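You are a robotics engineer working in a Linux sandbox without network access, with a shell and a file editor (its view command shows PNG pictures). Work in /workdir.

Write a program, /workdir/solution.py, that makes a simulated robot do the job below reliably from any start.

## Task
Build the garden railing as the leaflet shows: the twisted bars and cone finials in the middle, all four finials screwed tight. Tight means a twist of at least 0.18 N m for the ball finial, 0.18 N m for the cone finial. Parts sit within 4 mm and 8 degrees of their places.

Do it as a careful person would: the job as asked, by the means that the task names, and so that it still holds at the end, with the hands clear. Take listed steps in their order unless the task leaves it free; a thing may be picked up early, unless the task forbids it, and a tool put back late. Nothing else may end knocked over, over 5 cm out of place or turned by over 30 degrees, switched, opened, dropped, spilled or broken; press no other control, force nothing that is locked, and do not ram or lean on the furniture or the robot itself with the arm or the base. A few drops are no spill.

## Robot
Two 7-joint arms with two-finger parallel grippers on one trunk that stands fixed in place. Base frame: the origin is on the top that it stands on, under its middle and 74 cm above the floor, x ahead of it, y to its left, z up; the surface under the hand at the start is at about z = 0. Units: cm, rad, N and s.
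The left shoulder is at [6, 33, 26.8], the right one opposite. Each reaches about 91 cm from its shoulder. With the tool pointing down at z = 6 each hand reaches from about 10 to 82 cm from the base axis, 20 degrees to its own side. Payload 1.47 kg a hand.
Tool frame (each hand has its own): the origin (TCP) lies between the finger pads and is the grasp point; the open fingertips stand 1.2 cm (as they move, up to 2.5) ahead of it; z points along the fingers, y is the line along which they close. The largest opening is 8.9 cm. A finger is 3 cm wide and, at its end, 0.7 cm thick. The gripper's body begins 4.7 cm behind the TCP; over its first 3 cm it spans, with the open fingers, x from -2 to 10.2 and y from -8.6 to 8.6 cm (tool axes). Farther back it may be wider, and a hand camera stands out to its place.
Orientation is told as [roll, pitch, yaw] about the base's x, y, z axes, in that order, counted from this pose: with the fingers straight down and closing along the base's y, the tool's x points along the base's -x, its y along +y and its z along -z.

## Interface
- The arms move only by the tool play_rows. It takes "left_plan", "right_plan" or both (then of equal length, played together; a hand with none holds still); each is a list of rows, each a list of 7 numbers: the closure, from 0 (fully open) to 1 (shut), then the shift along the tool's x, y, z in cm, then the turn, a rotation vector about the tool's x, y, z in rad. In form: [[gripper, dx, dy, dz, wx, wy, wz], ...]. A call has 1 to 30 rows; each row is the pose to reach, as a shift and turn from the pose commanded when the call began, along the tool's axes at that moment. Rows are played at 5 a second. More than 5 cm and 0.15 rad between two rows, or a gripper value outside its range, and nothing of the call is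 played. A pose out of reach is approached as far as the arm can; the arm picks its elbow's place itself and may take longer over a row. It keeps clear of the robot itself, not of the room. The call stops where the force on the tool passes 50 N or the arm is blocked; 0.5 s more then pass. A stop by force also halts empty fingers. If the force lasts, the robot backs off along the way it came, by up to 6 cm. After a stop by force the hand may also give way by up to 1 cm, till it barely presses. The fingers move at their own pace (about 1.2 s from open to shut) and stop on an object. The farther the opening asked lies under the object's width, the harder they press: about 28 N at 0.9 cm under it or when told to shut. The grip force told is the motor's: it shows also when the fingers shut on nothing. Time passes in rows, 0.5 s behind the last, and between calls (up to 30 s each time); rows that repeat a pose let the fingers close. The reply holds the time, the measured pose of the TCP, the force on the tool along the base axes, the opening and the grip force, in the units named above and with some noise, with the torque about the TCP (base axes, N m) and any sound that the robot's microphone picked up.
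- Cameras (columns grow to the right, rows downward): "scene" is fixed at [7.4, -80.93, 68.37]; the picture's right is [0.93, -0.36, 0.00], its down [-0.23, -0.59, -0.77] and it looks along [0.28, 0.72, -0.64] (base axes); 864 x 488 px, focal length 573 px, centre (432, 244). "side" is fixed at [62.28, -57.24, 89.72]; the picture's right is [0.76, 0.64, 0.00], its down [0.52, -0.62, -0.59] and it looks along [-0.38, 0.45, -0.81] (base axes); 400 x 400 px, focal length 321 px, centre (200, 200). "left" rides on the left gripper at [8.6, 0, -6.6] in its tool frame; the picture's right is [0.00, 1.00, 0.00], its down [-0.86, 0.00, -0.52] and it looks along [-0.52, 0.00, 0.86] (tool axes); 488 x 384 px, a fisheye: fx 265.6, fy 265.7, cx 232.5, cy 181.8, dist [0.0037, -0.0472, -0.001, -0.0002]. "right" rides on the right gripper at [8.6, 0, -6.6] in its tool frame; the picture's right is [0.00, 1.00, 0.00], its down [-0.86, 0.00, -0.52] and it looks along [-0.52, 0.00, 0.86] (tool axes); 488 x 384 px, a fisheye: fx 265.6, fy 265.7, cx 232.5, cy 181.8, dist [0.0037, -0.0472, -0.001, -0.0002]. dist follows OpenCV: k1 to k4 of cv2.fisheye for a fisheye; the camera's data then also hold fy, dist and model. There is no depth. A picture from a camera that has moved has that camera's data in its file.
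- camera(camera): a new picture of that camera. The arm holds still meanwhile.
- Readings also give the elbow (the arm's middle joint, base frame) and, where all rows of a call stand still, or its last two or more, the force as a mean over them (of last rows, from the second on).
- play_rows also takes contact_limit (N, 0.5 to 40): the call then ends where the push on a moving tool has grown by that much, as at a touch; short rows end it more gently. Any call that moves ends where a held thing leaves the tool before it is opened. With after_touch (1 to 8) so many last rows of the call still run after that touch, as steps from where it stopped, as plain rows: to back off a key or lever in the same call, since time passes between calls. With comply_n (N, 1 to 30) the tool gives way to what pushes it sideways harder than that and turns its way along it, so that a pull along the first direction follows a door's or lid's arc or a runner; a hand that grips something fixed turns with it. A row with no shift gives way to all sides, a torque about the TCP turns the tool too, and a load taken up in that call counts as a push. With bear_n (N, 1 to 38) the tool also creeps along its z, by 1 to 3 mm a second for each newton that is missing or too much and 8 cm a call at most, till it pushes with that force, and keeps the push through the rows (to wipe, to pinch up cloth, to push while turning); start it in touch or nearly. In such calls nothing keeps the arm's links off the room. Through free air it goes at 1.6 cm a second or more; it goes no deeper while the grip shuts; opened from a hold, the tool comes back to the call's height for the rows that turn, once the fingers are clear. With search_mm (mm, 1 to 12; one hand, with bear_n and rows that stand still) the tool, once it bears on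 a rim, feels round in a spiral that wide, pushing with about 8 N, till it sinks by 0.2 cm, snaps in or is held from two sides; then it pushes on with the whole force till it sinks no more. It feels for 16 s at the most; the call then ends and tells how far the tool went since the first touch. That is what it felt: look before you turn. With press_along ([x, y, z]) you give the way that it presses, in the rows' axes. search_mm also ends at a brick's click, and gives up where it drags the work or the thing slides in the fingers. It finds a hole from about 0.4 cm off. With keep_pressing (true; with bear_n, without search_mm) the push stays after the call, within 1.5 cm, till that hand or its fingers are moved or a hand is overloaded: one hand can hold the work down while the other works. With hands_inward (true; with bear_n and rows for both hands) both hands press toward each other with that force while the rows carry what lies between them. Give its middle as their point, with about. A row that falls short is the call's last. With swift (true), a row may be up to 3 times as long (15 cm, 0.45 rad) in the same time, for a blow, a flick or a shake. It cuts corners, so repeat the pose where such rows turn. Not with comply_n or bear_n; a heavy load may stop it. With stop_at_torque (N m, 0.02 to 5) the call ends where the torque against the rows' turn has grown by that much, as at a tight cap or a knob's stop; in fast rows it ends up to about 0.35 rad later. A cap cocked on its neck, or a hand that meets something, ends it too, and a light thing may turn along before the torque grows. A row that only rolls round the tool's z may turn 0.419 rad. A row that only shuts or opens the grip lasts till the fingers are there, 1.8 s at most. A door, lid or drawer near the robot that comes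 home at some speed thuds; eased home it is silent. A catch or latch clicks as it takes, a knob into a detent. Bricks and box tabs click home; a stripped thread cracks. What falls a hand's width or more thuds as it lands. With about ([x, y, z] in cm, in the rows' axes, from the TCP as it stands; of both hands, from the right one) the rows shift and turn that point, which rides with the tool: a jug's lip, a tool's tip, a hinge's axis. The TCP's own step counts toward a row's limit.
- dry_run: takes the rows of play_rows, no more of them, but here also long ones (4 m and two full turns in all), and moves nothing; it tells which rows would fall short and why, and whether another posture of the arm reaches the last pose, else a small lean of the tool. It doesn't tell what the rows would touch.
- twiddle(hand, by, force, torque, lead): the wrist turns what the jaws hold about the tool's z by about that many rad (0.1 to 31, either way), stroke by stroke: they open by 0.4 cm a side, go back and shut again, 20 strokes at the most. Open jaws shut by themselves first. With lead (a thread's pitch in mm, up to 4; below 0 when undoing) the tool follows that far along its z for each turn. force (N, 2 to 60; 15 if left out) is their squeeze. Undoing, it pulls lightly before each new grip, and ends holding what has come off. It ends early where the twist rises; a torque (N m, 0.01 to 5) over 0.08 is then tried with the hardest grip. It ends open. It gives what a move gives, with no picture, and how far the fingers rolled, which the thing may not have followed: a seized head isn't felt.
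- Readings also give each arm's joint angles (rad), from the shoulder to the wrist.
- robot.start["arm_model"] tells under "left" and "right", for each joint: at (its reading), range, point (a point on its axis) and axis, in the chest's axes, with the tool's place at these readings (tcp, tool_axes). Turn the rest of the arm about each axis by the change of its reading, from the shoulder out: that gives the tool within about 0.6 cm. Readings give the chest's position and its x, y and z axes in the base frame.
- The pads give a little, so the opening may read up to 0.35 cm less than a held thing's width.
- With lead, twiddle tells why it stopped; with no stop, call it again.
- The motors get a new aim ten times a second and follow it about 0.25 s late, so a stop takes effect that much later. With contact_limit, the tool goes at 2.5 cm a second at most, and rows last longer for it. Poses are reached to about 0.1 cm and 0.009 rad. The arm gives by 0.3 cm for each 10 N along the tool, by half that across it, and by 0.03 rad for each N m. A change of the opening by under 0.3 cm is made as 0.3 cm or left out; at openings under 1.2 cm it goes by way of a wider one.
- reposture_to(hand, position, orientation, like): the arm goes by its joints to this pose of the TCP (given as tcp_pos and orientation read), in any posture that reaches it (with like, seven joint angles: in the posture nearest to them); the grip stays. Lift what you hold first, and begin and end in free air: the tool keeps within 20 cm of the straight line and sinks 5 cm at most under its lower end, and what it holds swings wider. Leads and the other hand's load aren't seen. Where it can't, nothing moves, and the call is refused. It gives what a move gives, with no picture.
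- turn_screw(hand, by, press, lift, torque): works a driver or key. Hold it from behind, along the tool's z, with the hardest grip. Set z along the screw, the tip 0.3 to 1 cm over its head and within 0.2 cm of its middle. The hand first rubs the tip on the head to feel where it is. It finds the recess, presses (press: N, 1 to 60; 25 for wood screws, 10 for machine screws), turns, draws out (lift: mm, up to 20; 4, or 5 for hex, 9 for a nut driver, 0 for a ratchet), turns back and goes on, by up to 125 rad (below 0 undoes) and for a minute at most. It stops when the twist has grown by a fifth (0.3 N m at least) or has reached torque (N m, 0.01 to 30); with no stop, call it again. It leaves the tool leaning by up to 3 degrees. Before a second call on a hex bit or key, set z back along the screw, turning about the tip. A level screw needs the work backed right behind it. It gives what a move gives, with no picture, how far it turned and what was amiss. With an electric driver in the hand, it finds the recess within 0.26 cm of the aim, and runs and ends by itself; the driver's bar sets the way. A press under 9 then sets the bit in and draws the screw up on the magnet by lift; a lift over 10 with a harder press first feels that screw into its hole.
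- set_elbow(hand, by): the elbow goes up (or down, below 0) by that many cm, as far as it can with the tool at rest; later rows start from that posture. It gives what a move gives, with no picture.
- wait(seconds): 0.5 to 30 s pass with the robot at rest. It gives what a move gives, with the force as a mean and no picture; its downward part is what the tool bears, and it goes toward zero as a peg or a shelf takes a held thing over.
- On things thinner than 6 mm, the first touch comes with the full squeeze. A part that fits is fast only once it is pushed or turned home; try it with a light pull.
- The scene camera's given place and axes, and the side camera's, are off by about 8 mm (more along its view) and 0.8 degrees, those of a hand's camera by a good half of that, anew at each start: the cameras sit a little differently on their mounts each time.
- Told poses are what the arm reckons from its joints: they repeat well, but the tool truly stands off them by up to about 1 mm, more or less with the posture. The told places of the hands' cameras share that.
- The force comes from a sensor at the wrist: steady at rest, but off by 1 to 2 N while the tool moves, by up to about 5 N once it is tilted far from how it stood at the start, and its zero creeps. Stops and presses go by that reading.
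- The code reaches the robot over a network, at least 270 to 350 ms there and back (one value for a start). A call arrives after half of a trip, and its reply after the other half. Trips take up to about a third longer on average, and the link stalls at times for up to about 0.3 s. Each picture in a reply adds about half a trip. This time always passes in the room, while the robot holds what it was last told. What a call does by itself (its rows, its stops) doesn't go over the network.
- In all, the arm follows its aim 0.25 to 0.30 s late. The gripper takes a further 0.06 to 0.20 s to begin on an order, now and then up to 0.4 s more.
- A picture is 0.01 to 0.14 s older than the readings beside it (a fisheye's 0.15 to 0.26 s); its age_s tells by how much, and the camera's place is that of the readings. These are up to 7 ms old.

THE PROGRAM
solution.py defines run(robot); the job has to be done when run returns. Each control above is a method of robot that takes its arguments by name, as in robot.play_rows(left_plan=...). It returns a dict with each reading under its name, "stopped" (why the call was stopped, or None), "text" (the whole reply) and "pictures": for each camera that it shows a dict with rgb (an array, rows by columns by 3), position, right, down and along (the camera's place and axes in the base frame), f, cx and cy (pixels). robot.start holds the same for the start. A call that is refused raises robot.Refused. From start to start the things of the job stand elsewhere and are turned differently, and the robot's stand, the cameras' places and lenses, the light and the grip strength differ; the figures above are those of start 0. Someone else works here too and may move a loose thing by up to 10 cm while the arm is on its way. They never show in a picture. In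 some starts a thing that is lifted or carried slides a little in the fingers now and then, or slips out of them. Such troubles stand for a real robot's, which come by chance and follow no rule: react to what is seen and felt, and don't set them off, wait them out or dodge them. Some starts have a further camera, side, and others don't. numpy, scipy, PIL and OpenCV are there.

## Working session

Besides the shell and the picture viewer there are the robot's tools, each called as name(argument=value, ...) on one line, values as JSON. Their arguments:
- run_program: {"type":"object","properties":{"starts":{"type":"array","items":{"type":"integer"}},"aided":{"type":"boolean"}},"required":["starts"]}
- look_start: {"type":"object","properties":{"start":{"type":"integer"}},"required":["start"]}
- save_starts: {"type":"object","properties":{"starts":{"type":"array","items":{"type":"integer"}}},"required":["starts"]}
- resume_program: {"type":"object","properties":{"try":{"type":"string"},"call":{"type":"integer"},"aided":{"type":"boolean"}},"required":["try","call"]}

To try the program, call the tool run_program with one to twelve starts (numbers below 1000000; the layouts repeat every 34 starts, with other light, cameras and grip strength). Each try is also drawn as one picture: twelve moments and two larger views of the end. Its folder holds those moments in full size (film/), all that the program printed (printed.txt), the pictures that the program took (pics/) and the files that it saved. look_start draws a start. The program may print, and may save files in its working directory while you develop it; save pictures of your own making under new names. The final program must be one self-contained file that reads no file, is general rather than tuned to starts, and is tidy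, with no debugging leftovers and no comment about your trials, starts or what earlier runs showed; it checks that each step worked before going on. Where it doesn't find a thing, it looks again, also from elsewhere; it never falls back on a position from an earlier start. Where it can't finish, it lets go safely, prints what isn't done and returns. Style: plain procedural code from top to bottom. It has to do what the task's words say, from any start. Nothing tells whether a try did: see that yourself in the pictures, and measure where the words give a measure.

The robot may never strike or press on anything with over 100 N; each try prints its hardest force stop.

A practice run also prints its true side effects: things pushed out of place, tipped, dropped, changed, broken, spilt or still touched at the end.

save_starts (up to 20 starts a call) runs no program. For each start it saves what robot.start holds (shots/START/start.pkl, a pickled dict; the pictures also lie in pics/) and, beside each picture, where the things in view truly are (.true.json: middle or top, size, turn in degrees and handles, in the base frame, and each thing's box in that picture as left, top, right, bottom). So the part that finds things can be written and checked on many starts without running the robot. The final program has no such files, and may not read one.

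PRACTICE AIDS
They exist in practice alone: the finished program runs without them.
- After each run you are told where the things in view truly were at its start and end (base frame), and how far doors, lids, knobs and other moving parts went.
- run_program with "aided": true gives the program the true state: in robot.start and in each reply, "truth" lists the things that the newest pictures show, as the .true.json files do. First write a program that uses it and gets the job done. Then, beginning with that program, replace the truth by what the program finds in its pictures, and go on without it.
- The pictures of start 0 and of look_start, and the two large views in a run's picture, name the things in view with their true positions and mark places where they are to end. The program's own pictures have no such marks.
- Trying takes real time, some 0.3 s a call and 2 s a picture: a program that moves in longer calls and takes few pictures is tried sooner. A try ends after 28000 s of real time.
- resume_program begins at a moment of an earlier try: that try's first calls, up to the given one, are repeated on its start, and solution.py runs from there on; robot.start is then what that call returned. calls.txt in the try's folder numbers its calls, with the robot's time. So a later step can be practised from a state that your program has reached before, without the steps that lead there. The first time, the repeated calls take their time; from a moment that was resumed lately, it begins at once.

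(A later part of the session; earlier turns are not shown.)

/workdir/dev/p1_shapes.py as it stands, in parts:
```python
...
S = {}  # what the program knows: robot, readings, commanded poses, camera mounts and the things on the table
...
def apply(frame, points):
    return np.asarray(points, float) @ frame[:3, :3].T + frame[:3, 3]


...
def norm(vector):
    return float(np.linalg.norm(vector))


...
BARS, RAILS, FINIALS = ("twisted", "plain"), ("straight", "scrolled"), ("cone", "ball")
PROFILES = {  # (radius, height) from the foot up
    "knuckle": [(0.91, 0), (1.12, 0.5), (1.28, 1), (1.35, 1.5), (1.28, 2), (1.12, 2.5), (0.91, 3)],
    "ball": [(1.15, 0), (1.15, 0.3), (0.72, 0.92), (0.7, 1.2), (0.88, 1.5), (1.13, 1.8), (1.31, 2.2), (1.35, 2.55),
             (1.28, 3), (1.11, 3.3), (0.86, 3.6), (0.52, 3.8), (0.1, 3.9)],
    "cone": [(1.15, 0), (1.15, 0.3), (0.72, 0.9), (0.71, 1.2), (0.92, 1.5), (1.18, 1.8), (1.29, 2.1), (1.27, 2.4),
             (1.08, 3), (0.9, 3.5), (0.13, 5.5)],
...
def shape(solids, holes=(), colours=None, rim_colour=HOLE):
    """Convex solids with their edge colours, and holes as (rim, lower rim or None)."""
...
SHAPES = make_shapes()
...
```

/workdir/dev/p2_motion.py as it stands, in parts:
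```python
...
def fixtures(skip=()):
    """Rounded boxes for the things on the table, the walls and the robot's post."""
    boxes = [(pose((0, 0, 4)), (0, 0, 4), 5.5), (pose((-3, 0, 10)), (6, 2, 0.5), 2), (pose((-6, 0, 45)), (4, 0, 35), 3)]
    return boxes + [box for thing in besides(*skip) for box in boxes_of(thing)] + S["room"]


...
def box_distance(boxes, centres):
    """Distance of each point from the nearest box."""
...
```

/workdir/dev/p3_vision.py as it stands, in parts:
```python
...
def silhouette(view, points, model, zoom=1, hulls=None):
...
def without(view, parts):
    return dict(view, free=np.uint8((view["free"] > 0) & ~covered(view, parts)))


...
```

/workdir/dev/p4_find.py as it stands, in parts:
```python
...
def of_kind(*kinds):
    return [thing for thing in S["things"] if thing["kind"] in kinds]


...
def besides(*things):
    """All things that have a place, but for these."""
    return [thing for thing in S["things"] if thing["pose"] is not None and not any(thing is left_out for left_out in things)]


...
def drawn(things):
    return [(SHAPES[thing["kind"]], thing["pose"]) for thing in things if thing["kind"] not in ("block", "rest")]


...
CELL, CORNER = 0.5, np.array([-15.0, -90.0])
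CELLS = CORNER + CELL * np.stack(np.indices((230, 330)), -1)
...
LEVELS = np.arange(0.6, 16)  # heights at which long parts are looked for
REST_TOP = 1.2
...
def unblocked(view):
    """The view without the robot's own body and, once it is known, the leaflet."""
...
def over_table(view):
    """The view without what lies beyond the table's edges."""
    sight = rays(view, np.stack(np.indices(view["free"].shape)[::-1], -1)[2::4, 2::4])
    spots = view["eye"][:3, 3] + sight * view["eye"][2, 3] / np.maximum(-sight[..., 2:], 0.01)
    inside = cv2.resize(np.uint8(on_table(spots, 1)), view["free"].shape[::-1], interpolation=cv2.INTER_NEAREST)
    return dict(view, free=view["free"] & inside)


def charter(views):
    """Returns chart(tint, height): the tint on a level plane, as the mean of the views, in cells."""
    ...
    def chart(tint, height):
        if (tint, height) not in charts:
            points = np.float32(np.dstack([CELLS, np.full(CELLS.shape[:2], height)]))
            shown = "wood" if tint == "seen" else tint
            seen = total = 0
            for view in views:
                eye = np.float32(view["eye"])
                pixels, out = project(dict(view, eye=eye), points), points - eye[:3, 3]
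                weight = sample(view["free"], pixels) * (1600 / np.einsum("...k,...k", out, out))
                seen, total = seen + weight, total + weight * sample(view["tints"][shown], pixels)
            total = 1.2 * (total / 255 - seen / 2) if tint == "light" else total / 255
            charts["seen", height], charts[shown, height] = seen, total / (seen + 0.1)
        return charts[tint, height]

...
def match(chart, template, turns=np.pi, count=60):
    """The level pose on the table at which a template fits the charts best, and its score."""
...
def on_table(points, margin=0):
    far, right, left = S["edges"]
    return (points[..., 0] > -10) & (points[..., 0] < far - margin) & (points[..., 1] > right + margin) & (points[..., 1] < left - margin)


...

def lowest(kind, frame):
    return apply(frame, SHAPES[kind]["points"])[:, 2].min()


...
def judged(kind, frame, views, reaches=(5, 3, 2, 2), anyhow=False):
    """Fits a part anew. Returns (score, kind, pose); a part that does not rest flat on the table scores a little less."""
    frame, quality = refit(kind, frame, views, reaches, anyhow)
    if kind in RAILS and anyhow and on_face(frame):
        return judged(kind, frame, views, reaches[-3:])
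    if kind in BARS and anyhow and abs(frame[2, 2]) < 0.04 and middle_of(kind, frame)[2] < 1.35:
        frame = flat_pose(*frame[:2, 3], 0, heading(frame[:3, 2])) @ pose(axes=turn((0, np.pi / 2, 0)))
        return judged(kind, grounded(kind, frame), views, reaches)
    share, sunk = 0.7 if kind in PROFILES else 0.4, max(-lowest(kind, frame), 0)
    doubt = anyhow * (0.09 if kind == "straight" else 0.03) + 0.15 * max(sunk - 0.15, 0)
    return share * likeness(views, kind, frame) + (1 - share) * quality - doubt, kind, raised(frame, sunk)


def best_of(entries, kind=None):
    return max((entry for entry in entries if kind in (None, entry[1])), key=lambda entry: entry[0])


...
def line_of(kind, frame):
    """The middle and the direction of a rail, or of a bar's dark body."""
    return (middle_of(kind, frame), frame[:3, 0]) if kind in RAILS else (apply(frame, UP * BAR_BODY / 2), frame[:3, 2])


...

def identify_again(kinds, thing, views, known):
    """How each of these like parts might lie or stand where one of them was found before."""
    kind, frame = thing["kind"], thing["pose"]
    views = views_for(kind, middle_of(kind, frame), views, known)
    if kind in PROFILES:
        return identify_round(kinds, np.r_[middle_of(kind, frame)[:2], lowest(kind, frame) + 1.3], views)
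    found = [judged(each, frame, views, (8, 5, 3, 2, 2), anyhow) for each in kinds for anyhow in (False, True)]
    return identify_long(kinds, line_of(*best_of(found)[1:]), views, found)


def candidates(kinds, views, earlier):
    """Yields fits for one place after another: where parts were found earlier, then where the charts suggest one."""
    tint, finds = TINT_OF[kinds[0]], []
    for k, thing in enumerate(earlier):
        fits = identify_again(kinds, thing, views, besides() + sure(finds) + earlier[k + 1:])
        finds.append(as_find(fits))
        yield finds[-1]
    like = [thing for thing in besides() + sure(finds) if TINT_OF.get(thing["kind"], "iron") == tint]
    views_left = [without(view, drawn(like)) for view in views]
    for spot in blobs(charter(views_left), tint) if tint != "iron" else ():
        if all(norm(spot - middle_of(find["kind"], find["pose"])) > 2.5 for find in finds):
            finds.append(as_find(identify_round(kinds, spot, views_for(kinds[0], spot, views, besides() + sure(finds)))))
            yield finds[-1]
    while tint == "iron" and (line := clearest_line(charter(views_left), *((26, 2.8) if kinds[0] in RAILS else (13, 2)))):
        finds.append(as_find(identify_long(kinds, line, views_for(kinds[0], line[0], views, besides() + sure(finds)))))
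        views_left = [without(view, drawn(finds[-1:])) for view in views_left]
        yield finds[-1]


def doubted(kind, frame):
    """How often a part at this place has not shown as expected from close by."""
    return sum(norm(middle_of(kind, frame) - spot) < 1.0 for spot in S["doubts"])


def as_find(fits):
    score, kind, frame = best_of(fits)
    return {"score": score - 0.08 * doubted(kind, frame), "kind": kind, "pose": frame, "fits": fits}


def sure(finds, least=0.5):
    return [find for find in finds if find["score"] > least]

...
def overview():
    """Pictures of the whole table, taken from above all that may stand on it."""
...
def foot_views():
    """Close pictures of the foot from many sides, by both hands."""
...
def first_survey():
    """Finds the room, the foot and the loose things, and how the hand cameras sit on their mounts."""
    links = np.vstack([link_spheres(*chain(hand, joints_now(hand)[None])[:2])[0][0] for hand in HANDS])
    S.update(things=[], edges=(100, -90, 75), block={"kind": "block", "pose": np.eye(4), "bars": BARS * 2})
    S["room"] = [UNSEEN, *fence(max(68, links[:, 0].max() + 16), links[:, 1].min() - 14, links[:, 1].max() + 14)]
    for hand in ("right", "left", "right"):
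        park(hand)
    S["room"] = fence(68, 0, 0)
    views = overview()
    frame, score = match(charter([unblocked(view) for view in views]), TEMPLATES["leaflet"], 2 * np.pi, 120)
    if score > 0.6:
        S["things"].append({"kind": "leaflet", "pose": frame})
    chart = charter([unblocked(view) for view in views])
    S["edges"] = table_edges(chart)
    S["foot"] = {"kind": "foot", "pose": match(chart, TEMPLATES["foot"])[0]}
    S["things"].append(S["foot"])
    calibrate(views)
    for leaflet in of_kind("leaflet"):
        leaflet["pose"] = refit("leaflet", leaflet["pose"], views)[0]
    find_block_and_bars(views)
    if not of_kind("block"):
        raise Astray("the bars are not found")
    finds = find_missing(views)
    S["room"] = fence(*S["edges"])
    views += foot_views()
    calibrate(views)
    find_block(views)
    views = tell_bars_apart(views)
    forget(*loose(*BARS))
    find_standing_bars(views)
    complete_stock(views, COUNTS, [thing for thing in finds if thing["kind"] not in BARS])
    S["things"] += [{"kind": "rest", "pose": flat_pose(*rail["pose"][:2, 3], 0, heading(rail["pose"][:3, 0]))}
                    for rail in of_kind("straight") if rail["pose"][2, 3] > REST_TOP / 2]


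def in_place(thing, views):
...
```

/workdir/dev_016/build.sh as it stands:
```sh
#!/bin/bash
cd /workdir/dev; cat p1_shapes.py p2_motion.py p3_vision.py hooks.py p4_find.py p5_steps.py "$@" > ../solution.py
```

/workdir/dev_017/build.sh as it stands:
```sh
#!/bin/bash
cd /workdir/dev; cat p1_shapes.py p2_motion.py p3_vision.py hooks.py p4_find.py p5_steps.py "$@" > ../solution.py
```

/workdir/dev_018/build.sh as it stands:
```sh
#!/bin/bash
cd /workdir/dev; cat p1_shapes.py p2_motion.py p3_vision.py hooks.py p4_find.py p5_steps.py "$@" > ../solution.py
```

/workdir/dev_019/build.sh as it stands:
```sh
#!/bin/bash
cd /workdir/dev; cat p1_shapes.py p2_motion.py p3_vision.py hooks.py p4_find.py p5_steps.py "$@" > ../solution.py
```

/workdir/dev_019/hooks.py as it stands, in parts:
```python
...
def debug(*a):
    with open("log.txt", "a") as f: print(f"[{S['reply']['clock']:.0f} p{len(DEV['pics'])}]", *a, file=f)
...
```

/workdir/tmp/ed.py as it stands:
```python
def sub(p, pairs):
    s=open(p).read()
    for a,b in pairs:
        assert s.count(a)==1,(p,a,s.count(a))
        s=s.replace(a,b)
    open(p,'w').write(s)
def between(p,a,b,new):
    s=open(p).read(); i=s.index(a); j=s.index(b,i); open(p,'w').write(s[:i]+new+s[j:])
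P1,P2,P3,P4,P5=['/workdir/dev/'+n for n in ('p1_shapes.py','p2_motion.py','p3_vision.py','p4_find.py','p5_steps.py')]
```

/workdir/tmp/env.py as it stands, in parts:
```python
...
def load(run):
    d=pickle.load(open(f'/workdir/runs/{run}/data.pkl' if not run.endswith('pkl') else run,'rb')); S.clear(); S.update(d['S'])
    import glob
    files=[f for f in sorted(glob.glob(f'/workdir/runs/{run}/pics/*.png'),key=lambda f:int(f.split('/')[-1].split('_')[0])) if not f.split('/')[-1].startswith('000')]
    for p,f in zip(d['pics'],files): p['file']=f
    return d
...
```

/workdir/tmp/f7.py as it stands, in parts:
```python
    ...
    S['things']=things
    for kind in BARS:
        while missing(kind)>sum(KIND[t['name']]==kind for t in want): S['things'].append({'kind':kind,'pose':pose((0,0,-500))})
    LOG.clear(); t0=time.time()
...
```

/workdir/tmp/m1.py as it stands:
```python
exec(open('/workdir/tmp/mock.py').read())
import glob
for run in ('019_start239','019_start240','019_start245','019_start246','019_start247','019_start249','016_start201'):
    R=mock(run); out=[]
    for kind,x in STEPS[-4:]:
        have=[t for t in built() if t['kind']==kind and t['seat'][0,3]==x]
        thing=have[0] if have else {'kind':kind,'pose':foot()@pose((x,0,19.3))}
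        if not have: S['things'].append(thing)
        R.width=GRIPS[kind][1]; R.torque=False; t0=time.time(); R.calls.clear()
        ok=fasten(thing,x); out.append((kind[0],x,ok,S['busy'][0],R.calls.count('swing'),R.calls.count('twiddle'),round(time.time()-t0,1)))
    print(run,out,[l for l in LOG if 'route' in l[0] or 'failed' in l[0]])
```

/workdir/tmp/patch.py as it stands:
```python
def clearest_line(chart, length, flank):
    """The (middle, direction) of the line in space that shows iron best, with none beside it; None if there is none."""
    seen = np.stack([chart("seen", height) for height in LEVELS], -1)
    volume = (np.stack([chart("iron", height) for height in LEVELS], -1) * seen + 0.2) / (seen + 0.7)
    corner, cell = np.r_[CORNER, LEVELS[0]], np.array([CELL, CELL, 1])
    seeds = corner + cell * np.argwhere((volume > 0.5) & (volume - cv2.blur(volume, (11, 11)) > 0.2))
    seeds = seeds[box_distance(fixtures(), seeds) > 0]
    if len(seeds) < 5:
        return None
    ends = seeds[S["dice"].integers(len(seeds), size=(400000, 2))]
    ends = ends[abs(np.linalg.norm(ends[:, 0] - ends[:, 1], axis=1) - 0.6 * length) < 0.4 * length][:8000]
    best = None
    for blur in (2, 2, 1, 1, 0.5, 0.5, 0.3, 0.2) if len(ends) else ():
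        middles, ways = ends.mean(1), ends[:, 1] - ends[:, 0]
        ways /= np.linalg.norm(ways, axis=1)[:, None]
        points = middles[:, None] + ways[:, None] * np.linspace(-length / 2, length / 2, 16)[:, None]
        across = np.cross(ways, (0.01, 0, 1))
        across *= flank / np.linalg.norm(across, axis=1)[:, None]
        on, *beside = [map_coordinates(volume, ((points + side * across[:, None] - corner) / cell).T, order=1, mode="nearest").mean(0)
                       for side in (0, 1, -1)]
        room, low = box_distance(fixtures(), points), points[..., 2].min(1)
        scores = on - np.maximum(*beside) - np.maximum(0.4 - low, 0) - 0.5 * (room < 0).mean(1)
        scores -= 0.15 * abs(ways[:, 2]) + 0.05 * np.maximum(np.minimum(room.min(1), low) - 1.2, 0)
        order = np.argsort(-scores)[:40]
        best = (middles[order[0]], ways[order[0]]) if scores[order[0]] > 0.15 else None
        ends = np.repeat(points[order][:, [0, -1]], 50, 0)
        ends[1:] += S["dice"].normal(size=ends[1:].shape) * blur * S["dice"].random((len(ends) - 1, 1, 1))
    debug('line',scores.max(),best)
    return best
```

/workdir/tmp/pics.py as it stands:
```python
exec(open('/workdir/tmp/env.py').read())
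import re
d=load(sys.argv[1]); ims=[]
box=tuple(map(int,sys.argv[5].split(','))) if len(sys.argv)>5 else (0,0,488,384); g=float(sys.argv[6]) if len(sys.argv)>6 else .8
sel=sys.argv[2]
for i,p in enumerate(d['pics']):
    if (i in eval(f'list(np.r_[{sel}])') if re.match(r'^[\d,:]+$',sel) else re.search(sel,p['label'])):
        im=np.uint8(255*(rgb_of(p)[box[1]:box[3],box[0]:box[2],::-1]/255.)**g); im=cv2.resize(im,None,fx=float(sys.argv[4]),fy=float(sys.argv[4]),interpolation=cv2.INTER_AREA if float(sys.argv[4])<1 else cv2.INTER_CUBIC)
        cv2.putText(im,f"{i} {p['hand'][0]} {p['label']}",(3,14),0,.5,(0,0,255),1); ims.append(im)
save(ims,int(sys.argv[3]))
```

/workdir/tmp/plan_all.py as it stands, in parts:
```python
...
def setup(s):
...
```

```bash
cd /workdir; cat > tmp/x1.py <<'E'
exec(open('/workdir/tmp/ed.py').read())
between(P4,'def clearest_line(','def identify_again(','''def iron_volume(views):
    """How much each cell of the space over the table looks like iron; cells that are not seen get a middling value."""
    chart = charter(views)
    seen = np.stack([chart("seen", height) for height in LEVELS], -1)
    return (np.stack([chart("iron", height) for height in LEVELS], -1) * seen + 0.2) / (seen + 0.7)


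def probe(volume, points):
    """The mean of a volume over each row of points."""
    return map_coordinates(volume, ((points - (*CORNER, LEVELS[0])) / (CELL, CELL, 1)).T, order=1, mode="nearest").mean(0)


def unlikeliness(points):
    """How far rows of points along long parts are from resting: sunk into other things, or touching nothing."""
    room, low = box_distance(fixtures(), points), points[..., 2].min(-1)
    return 0.5 * (room < 0).mean(-1) + 0.05 * np.maximum(np.minimum(room.min(-1), low) - 1.2, 0)


def clearest_line(views, length, flank):
    """The (middle, direction) of the line in space that shows iron best, with none beside it; None if there is none."""
    volume = iron_volume(views) - 0.6 * S["clutter"]
    seeds = (*CORNER, LEVELS[0]) + (CELL, CELL, 1) * np.argwhere((volume > 0.45) & (volume - cv2.blur(volume, (11, 11)) > 0.2))
    seeds = seeds[box_distance(fixtures(), seeds) > 0]
    if len(seeds) < 5:
        return None
    ends = seeds[S["dice"].integers(len(seeds), size=(400000, 2))]
    ends = ends[abs(np.linalg.norm(ends[:, 0] - ends[:, 1], axis=1) - 0.6 * length) < 0.4 * length][:8000]
    best = None
    for blur in (2, 2, 1, 1, 0.5, 0.5, 0.3, 0.2) if len(ends) else ():
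        middles, ways = ends.mean(1), ends[:, 1] - ends[:, 0]
        ways /= np.linalg.norm(ways, axis=1)[:, None]
        points = middles[:, None] + ways[:, None] * np.linspace(-length / 2, length / 2, 16)[:, None]
        across = np.cross(ways, (0.01, 0, 1))
        across *= flank / np.linalg.norm(across, axis=1)[:, None]
        on, *beside = [probe(volume, points + side * across[:, None]) for side in (0, 1, -1)]
        scores = on - np.maximum(*beside) - np.maximum(0.4 - points[..., 2].min(1), 0) - 0.15 * abs(ways[:, 2]) - unlikeliness(points)
        order = np.argsort(-scores)[:40]
        best = (middles[order[0]], ways[order[0]]) if scores[order[0]] > 0.18 else None
        ends = np.repeat(points[order][:, [0, -1]], 50, 0)
        ends[1:] += S["dice"].normal(size=ends[1:].shape) * blur * S["dice"].random((len(ends) - 1, 1, 1))
    debug("line", round(scores.max(), 2) if len(ends) else None, best)
    return best


''')
sub(P4,[('clearest_line(charter(views_left), *','clearest_line(views_left, *'),
('''    score, kind, frame = best_of(fits)
    return {"score": score - 0.08 * doubted(kind, frame), "kind": kind, "pose": frame, "fits": fits}''',
'''    score, kind, frame = best_of(fits)
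    if kind not in PROFILES:
        middle, along = line_of(kind, frame)
        points = middle + along * np.linspace(*((-13, 13) if kind in RAILS else (-6.5, 12)), 16)[:, None]
        score -= unlikeliness(points) + 0.35 * probe(S["clutter"], points[:12])
    return {"score": score - 0.08 * doubted(kind, frame), "kind": kind, "pose": frame, "fits": fits}'''),
('''    S.update(things=[], edges=(100, -90, 75), block={"kind": "block", "pose": np.eye(4), "bars": BARS * 2})
''','''    S.update(things=[], edges=(100, -90, 75), block={"kind": "block", "pose": np.eye(4), "bars": BARS * 2},
             clutter=np.zeros((*CELLS.shape[:2], len(LEVELS)), np.float32))
'''),
('''    views = overview()
    frame, score = match(''','''    views = high = overview()
    frame, score = match('''),
('''    views += foot_views()
''','''    views = views + foot_views()
'''),
('''                    for rail in of_kind("straight") if rail["pose"][2, 3] > REST_TOP / 2]
''','''                    for rail in of_kind("straight") if rail["pose"][2, 3] > REST_TOP / 2]
    S["clutter"] = np.maximum(iron_volume([without(over_table(unblocked(view)), drawn(besides())) for view in high]) - 0.3, 0)
''')])
s=open('/workdir/tmp/f7.py').read()
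a=s.index("    T=[]\n"); b=s.index("    for kind in BARS:\n        while")
body=s[a:b]
new="    def setup(P):\n        global want,views\n"+''.join('    '+l+'\n' for l in body.splitlines())+'''    P0=[dict(p) for p in d['pics'][:8]]; setup(P0)
    S["clutter"] = np.maximum(iron_volume([without(over_table(unblocked(view)), drawn(besides())) for view in views]) - 0.3, 0)
    setup(P)
'''
open('/workdir/tmp/f7.py','w').write(s[:a]+new+s[b:])
E
python3 tmp/x1.py; rm tmp/patch.py; (python3 tmp/f7.py "range(0,40,2)" x > tmp/o1.txt 2>&1 &  python3 tmp/f7.py "range(1,40,2)" x > tmp/o2.txt 2>&1; wait); cat tmp/o1.txt tmp/o2.txt | sort -n | cut -c1-250
```

```text
0 013_start137 171 [([37.2, -1.0, 2.8], 76)] | twi e0.1,0.3 t75/76  [0.81] n 1 3
1 013_start140 75 [([48.9, 4.4, 0.7], 90)] | twi e0.1,0.0 t90/90  [0.52] n 2 8
2 013_start141 130 [([24.4, -2.2, 1.0], 87), ([38.9, 27.8, 4.7], 90)] | twi e0.1,0.0 t91/90 ; pla e0.1,0.1 t87/87  [0.77, 0.73] n 2 5
3 013_start145 65 [([31.0, -0.4, 3.2], 90)] | pla e0.1,0.1 t90/90  [0.73] n 1 2
4 013_start157 79 [([41.0, 18.1, 4.6], 90)] | pla e0.1,0.1 t91/90  [0.79] n 1 2
5 013_start158 82 [([38.7, 9.7, 4.7], 90)] | twi e0.1,0.0 t90/90  [0.8] n 1 3
6 014_start139 40 [([43.7, 15.1, 12.1], 18)] | twi e0.0,0.1 t18/18  [0.7] n 2 7
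7 014_start144 35 [([45.7, 12.8, 3.2], 108)] | BAD twi e2.2,0.5 t73/108  [0.68] n 2 7
8 014_start158 45 [([42.5, 12.3, 4.6], 90)] | pla e0.1,-0.1 t90/90  [0.78] n 1 1
9 016_start187 29 [([48.7, 20.4, 2.8], 105)] | twi e0.1,0.3 t106/105  [0.69] n 2 7
10 016_start192 44 [([42.3, 0.2, 2.7], 104)] | pla e0.0,0.1 t104/104  [0.75] n 1 2
11 016_start195 77 [([49.4, 40.9, 4.6], 90)] | pla e0.1,-0.1 t88/90  [0.77] n 5 9
12 017_start204 23 [([27.5, -5.5, 2.2], 101)] | twi e0.1,0.2 t102/101  [0.79] n 1 3
13 017_start206 32 [([16.3, -8.5, 0.7], 90), ([37.3, -12.6, 1.8], 83)] | twi e0.1,0.1 t82/83 ; twi e0.0,0.0 t90/90  [0.83, 0.8] n 2 7
14 017_start209 23 [([34.6, 2.6, 0.7], 90)] | twi e0.1,0.0 t90/90  [0.78] n 1 4
15 017_start209 41 [([34.6, 2.6, 0.7], 90), ([31.0, -18.5, 3.1], 107), ([37.2, -27.1, 1.7], 98)] | BAD pla/twi e0.1,-0.1 t90/90 ; BAD twi/pla e0.8,0.2 t84/98 | MISS [0.8, 0.66] n 7 14
16 017_start212 23 [([24.5, -5.5, 2.6], 104)] | twi e0.1,0.2 t105/104  [0.74] n 1 3
17 017_start212 41 [([24.5, -5.5, 2.6], 104), ([23.0, 11.1, 0.7], 90), ([16.1, 0.2, 3.2], 74)] | BAD twi/pla e0.1,-0.2 t75/74 ; twi e0.0,0.0 t90/90 ; BAD pla/twi e0.0,0.3 t105/104  [0.8, 0.78, 0.76] n 3 5
18 017_start215 23 [([31.2, -10.7, 2.4], 79)] | twi e0.1,0.0 t79/79  [0.79] n 1 3
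19 017_start215 41 [([31.2, -10.7, 2.4], 79), ([41.1, -30.0, 2.4], 79)] | BAD pla e5.4,-1.8 t90/79 ; twi e0.1,0.1 t78/79  [0.81, 0.72] n 2 3
20 018_start216 74 [([31.8, -12.0, 0.7], 90)] | twi e0.1,0.0 t90/90  [0.79] n 1 4
21 018_start216 116 [([27.1, 11.1, 0.6], 90), ([31.8, -12.0, 0.7], 90)] | pla e0.1,0.0 t90/90 ; BAD twi e5.6,0.0 t90/90  [0.85, 0.71] n 2 5
22 018_start219 35 [([35.9, -21.5, 2.3], 79)] | twi e0.1,0.1 t79/79  [0.78] n 1 3
23 018_start219 57 [([29.1, -4.8, 0.7], 90)] | twi e0.0,0.0 t90/90  [0.88] n 1 4
24 018_start222 35 [([24.8, 0.2, 1.2], 95)] | twi e0.2,-0.5 t90/95  [0.65] n 1 5
25 018_start225 67 [([38.5, -9.0, 2.5], 79)] | twi e0.1,-0.1 t79/79  [0.77] n 1 3
26 018_start225 113 [([27.0, 0.8, 0.7], 90)] | twi e0.1,0.0 t90/90  [0.9] n 2 5
27 018_start225 172 [([18.4, 5.4, 0.7], 90)] | BAD twi e0.6,0.6 t93/90  [0.75] n 1 4
28 019_start1043 30 [([31.0, -21.5, 0.7], 90)] | BAD twi e5.4,0.0 t90/90  [0.76] n 1 3
29 019_start1044 32 [([31.1, -5.1, 0.7], 90)] | BAD twi e4.8,0.0 t90/90  [0.8] n 1 4
30 019_start1044 77 [([48.4, 16.0, 0.7], 90)] | twi e0.2,0.0 t90/90  [0.79] n 1 3
31 019_start241 93 [([-66.6, -29.9, -73.3], 90), ([0.6, -10.0, 2.8], 105)] | BAD twi/pla e5.6,1.7 t73/105 ; BAD pla e26.0,15.2 t90/105  [0.74, 0.61] n 6 13
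32 019_start242 30 [([21.2, -9.4, 3.3], 90)] | twi e0.1,-0.1 t91/90  [0.63] n 2 6
33 019_start242 67 [([21.2, -9.4, 3.3], 90)] | twi e0.1,0.2 t90/90  [0.65] n 3 10
34 019_start242 196 [([19.1, -7.8, 4.0], 69)] | twi e0.1,0.1 t68/69  [0.7] n 3 11
```

```bash
cd /workdir; sed -i 's/unlikeliness(points) + 0.35 \* probe/unlikeliness(points) + 0.25 * probe/' dev/p4_find.py; (timeout 500 python3 tmp/f4.py '019_*' > tmp/o1.txt 2>&1 & timeout 500 python3 tmp/f4.py '018_*' > tmp/o2.txt 2>&1; wait); cat tmp/o1.txt tmp/o2.txt | cut -c1-220; dev/build.sh; python3 tmp/lint.py
```

```text
019_start1043 | str e0.1,0.3 t0/0 ; BAD scr/str e50.4,0.0 t0/0 | miss [] asked 11 min 0.71 48
019_start1044 | str e0.0,0.0 t0/0 ; scr e0.1,0.0 t0/0 | miss [] asked 10 min 0.72 41
019_start239 | scr e0.1,0.0 t0/0 ; str e0.1,0.0 t0/0 | miss [] asked 8 min 0.77 33
019_start240 | scr e0.1,0.0 t0/0 ; str e0.1,-0.0 t0/0 | miss [] asked 9 min 0.68 43
019_start241 | str e0.1,0.0 t0/0 ; scr e0.0,0.0 t0/0 | miss [] asked 8 min 0.67 65
019_start242 | scr e0.1,0.1 t0/0 ; str e0.1,0.2 t0/0 | miss [] asked 9 min 0.72 62
019_start245 | str e0.0,-0.0 t0/0 ; scr e0.0,-0.0 t0/0 | miss [] asked 11 min 0.75 38
019_start246 | str e0.1,-0.0 t0/0 ; scr e0.2,0.1 t7/4 | miss [] asked 8 min 0.71 30
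019_start247 | str e0.1,-0.0 t0/0 ; scr e0.1,0.1 t5/5 | miss [] asked 6 min 0.68 40
019_start249 | str e0.0,0.1 t0/0 ; scr e0.1,0.0 t0/0 | miss [] asked 10 min 0.68 62
018_start216 | scr e0.1,0.0 t0/0 ; str e0.0,0.1 t0/0 | miss [] asked 8 min 0.77 27
018_start217 | scr e0.1,0.0 t0/0 ; str e0.0,-0.0 t0/0 | miss [] asked 9 min 0.78 28
018_start218 | str e0.0,-0.1 t0/0 ; scr e0.1,-0.0 t0/0 | miss [] asked 11 min 0.67 57
018_start219 | str e0.1,0.0 t0/0 ; scr e0.0,0.0 t0/0 | miss [] asked 11 min 0.75 29
018_start220 | scr e0.1,0.0 t0/0 ; str e0.0,-0.0 t0/0 | miss [] asked 8 min 0.74 45
018_start221 | scr e0.1,0.0 t0/0 ; str e0.1,0.1 t0/0 | miss [] asked 7 min 0.68 51
018_start222 | str e0.0,0.1 t0/0 ; scr e0.1,-0.0 t0/0 | miss [] asked 9 min 0.7 50
018_start223 | str e0.1,0.0 t0/0 ; scr e0.2,0.0 t0/1 | miss [] asked 7 min 0.71 39
018_start224 | scr e0.1,0.1 t0/0 ; str e0.1,0.2 t0/0 | miss [] asked 7 min 0.72 31
018_start225 | str e0.2,0.2 t0/0 ; scr e0.1,0.1 t0/0 | miss [] asked 7 min 0.65 51
unused [] longest 282 lines 2531
```

```bash
cd /workdir; python3 tmp/f4.py '019_start1043' v | grep -v "'k\|'b\|'c" | cut -c1-220 | head -40; grep -n "stock" runs/019_start1043/log.txt | head -1 | cut -c1-600; python3 - <<'E'
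import pickle
d=pickle.load(open('/workdir/runs/019_start1043/data.pkl','rb'))
for t in d['start']['truth']: print(t['name'],t['centre'],t['yaw'],t['tilt'])
E
```

```text
019_start1043 | str e0.1,0.3 t0/0 ; BAD scr/str e50.4,0.0 t0/0 | miss [] asked 11 min 0.71 46
    calibrate 8 [-0.028 -0.257  0.019  0.008 -0.022  0.001  0.416  0.089  0.316  0.002  0.005  0.004  0.698 -0.152 -0.172  0.001 -0.011 -0.01 ] 0.93
    block 0.56
    bar twisted -7.5 0.51 0.29
    bar plain -2.5 0.53 0.28
    bar twisted 2.5 0.54 0.29
    bar plain 7.5 0.68 0.36
    line 0.59 (array([ 45.315, -40.894,   2.539]), array([-0.137, -0.991, -0.005]))
    identify [ 45.393 -43.359   1.741] [-0.118 -0.993  0.   ] [('sc0.0', 0.79), ('sc0.0', 0.78), ('sc0.0', 0.78), ('sc0.0', 0.78), ('sc0.0', 0.78), ('sc0.0', 0.77)]
    line 0.56 (array([ 39.422, -41.905,   1.652]), array([-0.121, -0.993,  0.   ]))
    identify [ 39.109 -42.485   1.688] [-0.118 -0.993  0.   ] [('st0.0', 0.77), ('st0.0', 0.77), ('st0.0', 0.77), ('st0.0', 0.77), ('st0.0', 0.77), ('st0.0', 0.77)]
    line 0.24 (array([62.654,  4.241, 13.295]), array([-0.15 ,  0.1  ,  0.984]))
    identify [63.736  5.259 15.533] [-0.115  0.204  0.972] [('sc1.8', 0.19), ('sc1.8', 0.18), ('sc1.3', 0.15), ('sc1.3', 0.15), ('sc1.6', 0.15), ('sc1.3', 0.14)]
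    line 0.17 None
    found straight 0.77 [ 39.109 -42.485   1.688] 0.0
    found scrolled 0.79 [ 45.393 -43.359   1.741] 0.0
    found knuckle 0.93 [ 51.917 -31.76    1.5  ] 0.0
    found knuckle 0.93 [ 30.984 -32.459   1.5  ] 0.0
    found knuckle 0.76 [ 30.956 -55.491   1.5  ] 0.0
    found knuckle 0.75 [  5.099 -43.965   1.5  ] 0.0
    found ball 0.76 [14.098 10.648  1.32 ] 1.52
    found ball 0.75 [27.022  8.173  1.32 ] 1.52
    found cone 0.74 [19.199 26.698  1.304] 1.76
    found cone 0.71 [19.199 -0.188  1.304] 1.76
    calibrate 17 [ 0.042  0.123 -0.002  0.035 -0.053  0.006 -0.574  0.015 -0.303 -0.     0.008  0.002 -0.839 -0.077 -0.231 -0.001  0.015  0.005] 0.69
    block 0.63
    twist [-0.279  0.136 -0.241  0.17 ]
    bar plain -7.5 0.75 0.57
    bar twisted -2.5 0.7 0.47
    bar plain 2.5 0.8 0.47
    bar twisted 7.5 0.81 0.46
    identify [ 39.122 -42.843   1.868] [-0.123 -0.992  0.   ] [('st0.0', 0.75), ('st0.0', 0.75), ('st0.0', 0.75), ('st0.0', 0.74), ('st0.0', 0.74), ('st0.0', 0.74)]
    identify [ 45.432 -43.586   1.914] [-0.124 -0.992 -0.   ] [('sc0.0', 0.68), ('sc0.0', 0.68), ('sc0.0', 0.67), ('sc0.0', 0.67), ('sc0.0', 0.67), ('sc0.0', 0.67)]
    line 0.53 (array([ 40.342, -42.484,   0.457]), array([0.121, 0.993, 0.   ]))
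    identify [ 39.489 -42.885   0.413] [-0.12  -0.993  0.   ] [('st0.0', 0.52), ('st0.0', 0.52), ('st0.0', 0.51), ('st0.0', 0.51), ('st1.6', 0.51), ('st0.0', 0.49)]
    line 0.45 (array([ 46.89 , -42.738,   0.495]), array([0.124, 0.992, 0.001]))
    identify [ 47.052 -42.617   1.219] [ 0.119  0.993 -0.   ] [('st1.6', 0.22), ('st1.6', 0.22), ('st1.6', 0.22), ('st1.6', 0.21), ('st1.6', 0.2), ('sc1.6', 0.19)]
    line 0.3 (array([ 6.665, -1.46 , 10.14 ]), array([0.193, 0.699, 0.689]))
    identify [ 6.555 -0.894 11.953] [0.167 0.673 0.72 ] [('sc0.8', 0.33), ('st1.6', 0.29), ('sc0.8', 0.29), ('st1.7', 0.26), ('st1.6', 0.24), ('st1.8', 0.23)]
    line 0.31 (array([-10.001, -47.438,   0.451]), array([0.   , 1.   , 0.001]))
67:[176 p29] stock lea[ 65.4 -18.1   0. ] foo[ 31.5 -17.4   0. ] pla[37.5  3.2  0.8] twi[39.9  7.7  0.8] pla[42.2 12.1  0.8] twi[44.7 16.5  0.8] blo[41.1  9.9  0. ] str[ 39.1 -42.8   1.5] scr[ 45.4 -43.6   1.5] knu[ 31.  -32.6   0. ] knu[  5.3 -44.2   0. ] knu[ 31.1 -55.5   0. ] knu[ 51.9 -31.8   0. ] bal[28.3  9.8  1.2]L con[21.3 26.5  1.7]L bal[15.9  9.9  1.2]L con[17.9  1.1  1.7]L
foot rail [31.6, -17.4, 2.3] -5.0 0
plain bar [42.2, 12.1, 10.3] -118.0 0
copper knuckle [52.0, -32.1, 1.5] 38.0 0
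twisted bar [44.6, 16.5, 10.3] -118.0 0
copper knuckle [30.8, -55.6, 1.5] -102.0 0
twisted bar [39.9, 7.7, 10.3] -118.0 0
copper knuckle [30.9, -32.6, 1.5] 47.0 0
plain bar [37.5, 3.3, 10.3] -118.0 0
copper knuckle [5.0, -44.0, 1.5] 62.0 0
straight rail [39.0, -42.8, 1.6] -97.0 0
scrolled rail [45.4, -43.6, 2.8] -97.0 0
ball finial [27.2, 8.2, 1.2] -35.0 87
cone finial [18.7, 26.9, 1.2] -98.0 101
cone finial [19.7, -0.7, 1.2] 43.0 101
ball finial [14.2, 10.7, 1.2] -109.0 87
bar block [41.1, 9.9, 2.0] -118.0 0
```

```bash
cd /workdir; python3 tmp/f4.py '019_start1043' v | grep -v "'k\|'b\|'c" | cut -c1-220 | sed -n 40,70p
```

```text
    line 0.31 (array([-10.001, -47.438,   0.451]), array([0.   , 1.   , 0.001]))
    identify [-10.808 -50.199   0.441] [ 0.005 -1.     0.   ] [('st0.0', 0.86), ('sc0.0', 0.86), ('sc0.0', 0.85), ('st0.0', 0.85), ('sc0.0', 0.85), ('st0.0', 0.85)]
    found scrolled 0.86 [-10.811 -50.486   0.428] 0.0
    found straight 0.75 [ 39.122 -42.843   1.868] 0.0
    found knuckle 0.91 [ 30.956 -32.63    1.5  ] 0.0
    found knuckle 0.83 [  5.357 -44.239   1.5  ] 0.0
    found knuckle 0.81 [ 31.076 -55.516   1.5  ] 0.0
    found knuckle 0.78 [ 51.909 -31.819   1.5  ] 0.0
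    found ball 0.81 [27.113  8.176  1.32 ] 1.52
    found ball 0.76 [13.986 10.455  1.32 ] 1.52
    found cone 0.74 [19.101 26.79   1.304] 1.76
    found cone 0.74 [19.228 -0.161  1.304] 1.76
    identify [-10.81  -50.489   0.424] [ 0.005 -1.     0.   ] [('sc0.0', 0.86), ('sc0.0', 0.85), ('sc0.0', 0.85), ('sc0.0', 0.85), ('sc0.0', 0.84), ('sc3.1', 0.81)]
    found scrolled 0.86 [-10.81  -50.489   0.424] 0.0
    stock lea[ 65.4 -18.1   0. ] foo[ 31.5 -17.4   0. ] blo[41.1 10.   0. ] pla[37.5  3.2  0.8] twi[39.9  7.7  0.8] pla[42.2 12.1  0.8] twi[44.7 16.5  0.8] str[ 39.1 -42.8   1.5] knu[ 31.  -32.6   0. ] knu[  5.4 -44.2   
```

```bash
cd /workdir; cat > tmp/x1.py <<'E'
exec(open('/workdir/tmp/ed.py').read())
sub(P4,[('''def lowest(kind, frame):''','''def shown(views, kind, frame):
    """The share of a part's silhouettes that is not masked."""
    masks = [silhouette(view, apply(frame, SHAPES[kind]["points"]), SHAPES[kind]) for view in views]
    return sum((mask & view["free"]).sum() for mask, view in zip(masks, views)) / (sum(mask.sum() for mask in masks) + 1)


def lowest(kind, frame):'''),
('''+ 0.15 * max(sunk - 0.15, 0)
''','''+ 0.15 * max(sunk - 0.15, 0) + max(0.45 - shown(views, kind, frame), 0)
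'''),
('''            shown = "wood" if tint == "seen" else tint
''','''            layer = "wood" if tint == "seen" else tint
'''),('view["tints"][shown]','view["tints"][layer]'),('charts[shown, height]','charts[layer, height]')])
E
python3 tmp/x1.py; (python3 tmp/f4.py '019_start10*' > tmp/o1.txt 2>&1 & python3 tmp/f7.py "[1,7,9,15,21,24,27,28,29,31,32,33,34]" x > tmp/o2.txt 2>&1; wait); cat tmp/o1.txt tmp/o2.txt | cut -c1-220; dev/build.sh; python3 tmp/lint.py
```

```text
019_start1043 | str e0.1,0.3 t0/0 ; BAD scr/str e50.5,-0.4 t90/0 | miss [] asked 11 min 0.64 62
019_start1044 | str e0.0,0.0 t0/0 ; scr e0.1,0.0 t0/0 | miss [] asked 10 min 0.72 40
1 013_start140 75 [([48.9, 4.4, 0.7], 90)] | twi e0.1,0.0 t90/90  [0.52] n 2 7
7 014_start144 35 [([45.7, 12.8, 3.2], 108)] | BAD twi e2.2,0.5 t73/108  [0.68] n 2 6
9 016_start187 29 [([48.7, 20.4, 2.8], 105)] | twi e0.1,0.3 t106/105  [0.69] n 2 6
15 017_start209 41 [([34.6, 2.6, 0.7], 90), ([31.0, -18.5, 3.1], 107), ([37.2, -27.1, 1.7], 98)] | BAD pla/twi e0.1,-0.1 t90/90 ; BAD twi/pla e0.8,0.2 t84/98 | MISS [0.8, 0.66] n 5 12
21 018_start216 116 [([27.1, 11.1, 0.6], 90), ([31.8, -12.0, 0.7], 90)] | pla e0.1,0.0 t90/90 ; BAD twi e5.6,0.0 t90/90  [0.85, 0.71] n 2 5
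24 018_start222 35 [([24.8, 0.2, 1.2], 95)] | twi e0.2,-0.5 t90/95  [0.65] n 1 5
27 018_start225 172 [([18.4, 5.4, 0.7], 90)] | BAD twi e0.6,0.6 t93/90  [0.75] n 1 4
28 019_start1043 30 [([31.0, -21.5, 0.7], 90)] | BAD twi e5.4,0.0 t90/90  [0.76] n 1 4
29 019_start1044 32 [([31.1, -5.1, 0.7], 90)] | BAD twi e4.8,0.0 t90/90  [0.8] n 1 4
31 019_start241 93 [([-66.6, -29.9, -73.3], 90), ([0.6, -10.0, 2.8], 105)] | BAD pla e0.6,0.4 t107/105 ; BAD twi/pla e20.2,13.0 t102/105  [0.77, 0.5] n 6 13
32 019_start242 30 [([21.2, -9.4, 3.3], 90)] | twi e0.1,-0.1 t91/90  [0.63] n 2 8
33 019_start242 67 [([21.2, -9.4, 3.3], 90)] | twi e0.1,0.2 t90/90  [0.65] n 3 11
34 019_start242 196 [([19.1, -7.8, 4.0], 69)] | twi e0.1,0.1 t68/69  [0.7] n 3 10
unused [] longest 282 lines 2537
```

```bash
cd /workdir; python3 tmp/f4.py '019_start1043' v | grep -v "'k\|'b\|'c" | cut -c1-220 | sed -n 32,60p | grep -v "found [kbc]"; python3 tmp/pics.py 019_start1043 0,3,4,5,6,7 3 1
```

```text
    identify [ 39.122 -42.843   1.868] [-0.123 -0.992  0.   ] [('st0.0', 0.75), ('st0.0', 0.75), ('st0.0', 0.75), ('st0.0', 0.74), ('st0.0', 0.74), ('st0.0', 0.74)]
    identify [ 45.432 -43.586   1.914] [-0.124 -0.992 -0.   ] [('sc0.0', 0.68), ('sc0.0', 0.68), ('sc0.0', 0.67), ('sc0.0', 0.67), ('sc0.0', 0.67), ('sc0.0', 0.67)]
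    line 0.53 (array([ 40.342, -42.484,   0.457]), array([0.121, 0.993, 0.   ]))
    identify [ 40.289 -42.701   1.2  ] [-0.12  -0.993 -0.   ] [('st1.6', 0.25), ('st1.6', 0.24), ('st1.6', 0.24), ('st0.0', 0.21), ('sc1.6', 0.21), ('sc1.6', 0.2)]
    line 0.45 (array([ 46.883, -42.675,   0.528]), array([-0.123, -0.992, -0.001]))
    identify [ 47.239 -42.877   2.207] [-0.101 -0.995  0.   ] [('st0.0', 0.15), ('sc1.6', 0.15), ('sc1.6', 0.14), ('st0.0', 0.14), ('sc1.6', 0.14), ('sc1.6', 0.14)]
    line 0.3 (array([ 6.565, -1.462, 10.003]), array([-0.203, -0.7  , -0.684]))
    identify [ 7.018 -1.598 11.542] [0.169 0.665 0.728] [('st1.6', 0.29), ('st1.6', 0.27), ('st1.7', 0.25), ('sc0.7', 0.24), ('sc0.7', 0.23), ('st1.8', 0.22)]
    line 0.31 (array([-10. , -46. ,   0.6]), array([0., 1., 0.]))
    identify [-10.017 -48.523   1.21 ] [-0.005  1.    -0.   ] [('st1.6', 0.68), ('st1.6', 0.68), ('st1.6', 0.68), ('st1.6', 0.67), ('st1.6', 0.66), ('st1.6', 0.65)]
    found straight 0.75 [ 39.122 -42.843   1.868] 0.0
    found scrolled 0.64 [-10.02  -48.429   1.2  ] 1.57
    identify [-10.02  -48.401   1.2  ] [ 0.005 -1.     0.   ] [('sc1.6', 0.64), ('sc1.6', 0.64), ('sc1.6', 0.64), ('sc1.6', 0.63), ('sc1.6', 0.63), ('sc1.6', 0.62)]
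    line 0.89 (array([ 45.232, -44.646,   1.414]), array([-0.12 , -0.993,  0.018]))
    identify [ 45.434 -43.562   1.91 ] [0.124 0.992 0.   ] [('sc0.0', 0.67), ('sc0.0', 0.67), ('sc0.0', 0.67), ('sc0.0', 0.67), ('sc0.4', 0.58), ('sc0.4', 0.58)]
    line 0.53 (array([ 40.35 , -42.528,   0.576]), array([-0.12 , -0.993,  0.   ]))
    identify [ 41.933 -37.226   3.074] [0.122 0.992 0.   ] [('sc3.1', 0.28), ('sc3.1', 0.27), ('sc3.1', 0.24), ('sc1.6', 0.2), ('sc1.6', 0.19), ('sc1.6', 0.19)]
    line 0.56 (array([ 47.106, -41.744,   0.468]), array([0.123, 0.992, 0.001]))
    identify [ 46.996 -43.678   1.213] [0.143 0.99  0.   ] [('sc1.6', 0.14), ('sc1.6', 0.14), ('sc1.6', 0.14), ('sc1.6', 0.14), ('sc1.6', 0.11), ('sc0.0', 0.11)]
    line 0.3 (array([ 6.674, -1.516, 10.006]), array([0.192, 0.704, 0.684]))
    identify [ 5.583 -3.244  9.389] [0.255 0.744 0.617] [('sc0.7', 0.16), ('sc0.7', 0.15), ('sc0.7', 0.15), ('sc0.9', 0.11), ('sc0.7', 0.11), ('sc0.9', 0.1)]
```

View /workdir/tmp/a.png

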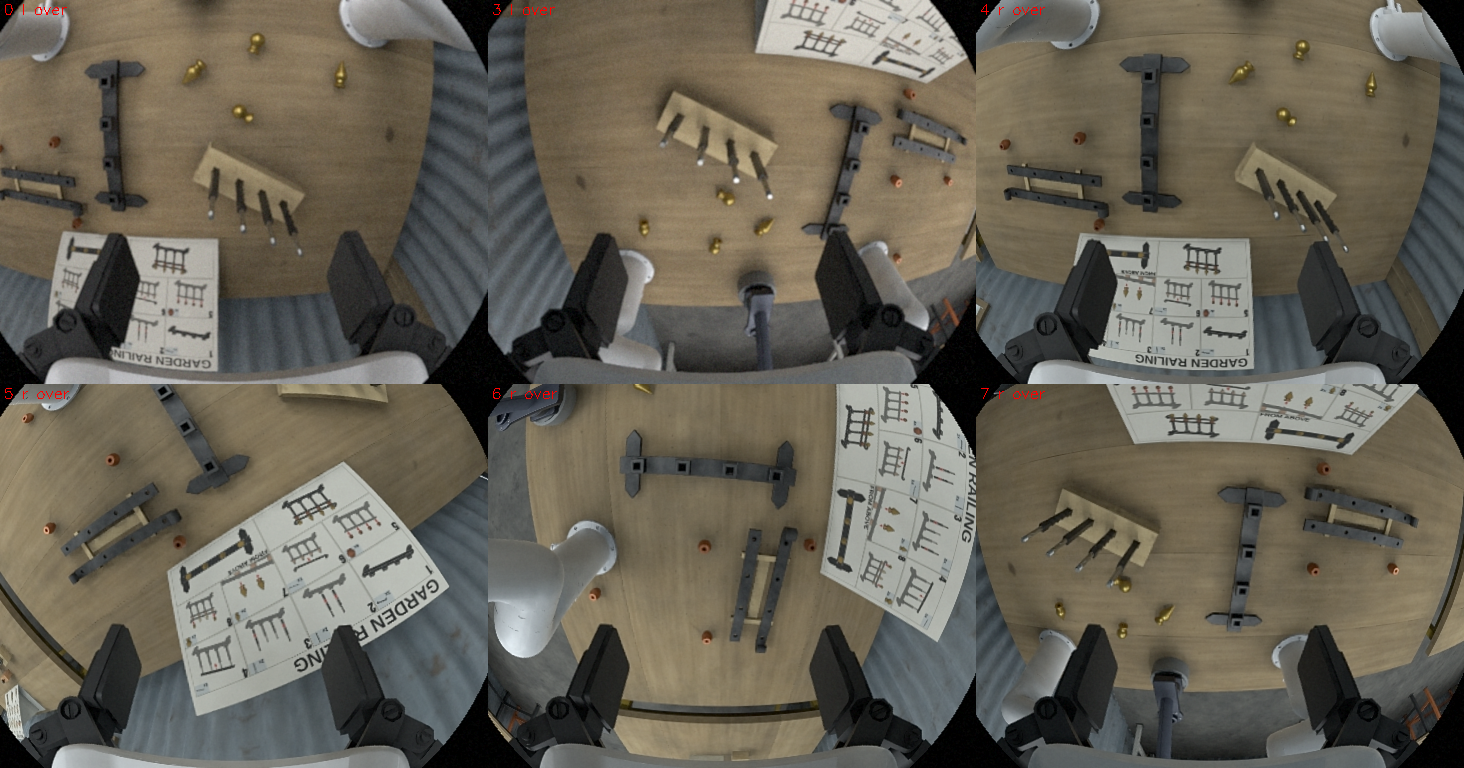

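```bash
cd /workdir; cat > tmp/x1.py <<'E'
exec(open('/workdir/tmp/ed.py').read())
sub(P4,[('''    return (points[..., 0] > -10) & (points[..., 0] < far - margin) & (points[..., 1] > right + margin) & (points[..., 1] < left - margin)''',
'''    return (abs(points[..., 0] - (far - 10) / 2) < (far + 10) / 2 - margin) & (points[..., 1] > right + margin) & (points[..., 1] < left - margin)'''),
('''are from resting: sunk into other things, or touching nothing."""''','''are from resting: sunk into other things, off the table, or touching nothing."""'''),
('''    return 0.5 * (room < 0).mean(-1) +''','''    return 0.5 * ((room < 0) | ~on_table(points, 2)).mean(-1) +''')])
E
python3 tmp/x1.py; (python3 tmp/f4.py '019_start1043' > tmp/o1.txt 2>&1 & python3 tmp/f7.py "[1,9,24,32,33,34]" x > tmp/o2.txt 2>&1; wait); cat tmp/o1.txt tmp/o2.txt | cut -c1-220; dev/build.sh; python3 tmp/lint.py; python3 tmp/m1.py 2>&1 | tail -5 | cut -c1-200; cp -r dev dev_020
```

```text
019_start1043 | str e0.1,0.3 t0/0 ; scr e0.0,0.3 t0/0 | miss [] asked 9 min 0.68 47
1 013_start140 75 [([48.9, 4.4, 0.7], 90)] | twi e0.1,0.0 t90/90  [0.53] n 2 8
9 016_start187 29 [([48.7, 20.4, 2.8], 105)] | twi e0.1,0.3 t106/105  [0.69] n 2 7
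24 018_start222 35 [([24.8, 0.2, 1.2], 95)] | twi e0.2,-0.5 t90/95  [0.65] n 1 5
32 019_start242 30 [([21.2, -9.4, 3.3], 90)] | twi e0.1,-0.1 t91/90  [0.62] n 2 7
33 019_start242 67 [([21.2, -9.4, 3.3], 90)] | twi e0.1,0.1 t90/90  [0.66] n 3 10
34 019_start242 196 [([19.1, -7.8, 4.0], 69)] | twi e0.1,0.1 t68/69  [0.7] n 3 10
unused [] longest 282 lines 2537
019_start245 [('c', -4.0, np.True_, 'r', 3, 3, 1.2), ('c', 4.0, np.True_, 'r', 3, 3, 1.1), ('b', -12.0, np.True_, 'r', 3, 3, 1.2), ('b', 12.0, np.True_, 'r', 3, 3, 1.3)] []
019_start246 [('c', -4.0, np.True_, 'l', 3, 3, 1.1), ('c', 4.0, np.True_, 'l', 3, 3, 1.1), ('b', -12.0, np.True_, 'l', 3, 3, 1.4), ('b', 12.0, np.True_, 'l', 3, 3, 1.4)] []
019_start247 [('c', -4.0, np.True_, 'l', 3, 3, 1.1), ('c', 4.0, np.True_, 'l', 3, 3, 1.1), ('b', -12.0, np.True_, 'l', 3, 3, 1.3), ('b', 12.0, np.True_, 'l', 3, 3, 1.3)] []
019_start249 [('c', -4.0, np.True_, 'r', 3, 3, 1.1), ('c', 4.0, np.True_, 'r', 3, 3, 1.1), ('b', -12.0, np.True_, 'r', 3, 3, 1.3), ('b', 12.0, np.True_, 'r', 3, 3, 1.3)] []
016_start201 [('c', -4.0, np.True_, 'l', 3, 3, 1.1), ('c', 4.0, np.True_, 'l', 3, 3, 1.1), ('b', -12.0, np.True_, 'l', 3, 3, 1.3), ('b', 12.0, np.True_, 'l', 3, 3, 1.3)] []
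```

```bash
cd /workdir; cat > tmp/x1.py <<'E'
exec(open('/workdir/tmp/ed.py').read())
sub(P4,[('room, low = box_distance(fixtures(), points), points','room, low = box_distance(fixtures(of_kind("rest")), points), points'),
('seeds[box_distance(fixtures(), seeds) > 0]','seeds[box_distance(fixtures(of_kind("rest")), seeds) > 0]'),
('np.minimum(room.min(-1), low) - 1.2, 0)','np.minimum(room.min(-1) - 1.2, low - 1.8), 0)')])
E
python3 tmp/x1.py; python3 tmp/f7.py "[26,32]" x; dev/build.sh; python3 tmp/lint.py; rm -r dev_020; cp -r dev dev_020
```

```text
26 018_start225 113 [([27.0, 0.8, 0.7], 90)] | twi e0.0,0.0 t90/90  [0.89] n 2 6
32 019_start242 30 [([21.2, -9.4, 3.3], 90)] | twi e0.1,-0.1 t91/90  [0.64] n 2 8
unused [] longest 282 lines 2537
```

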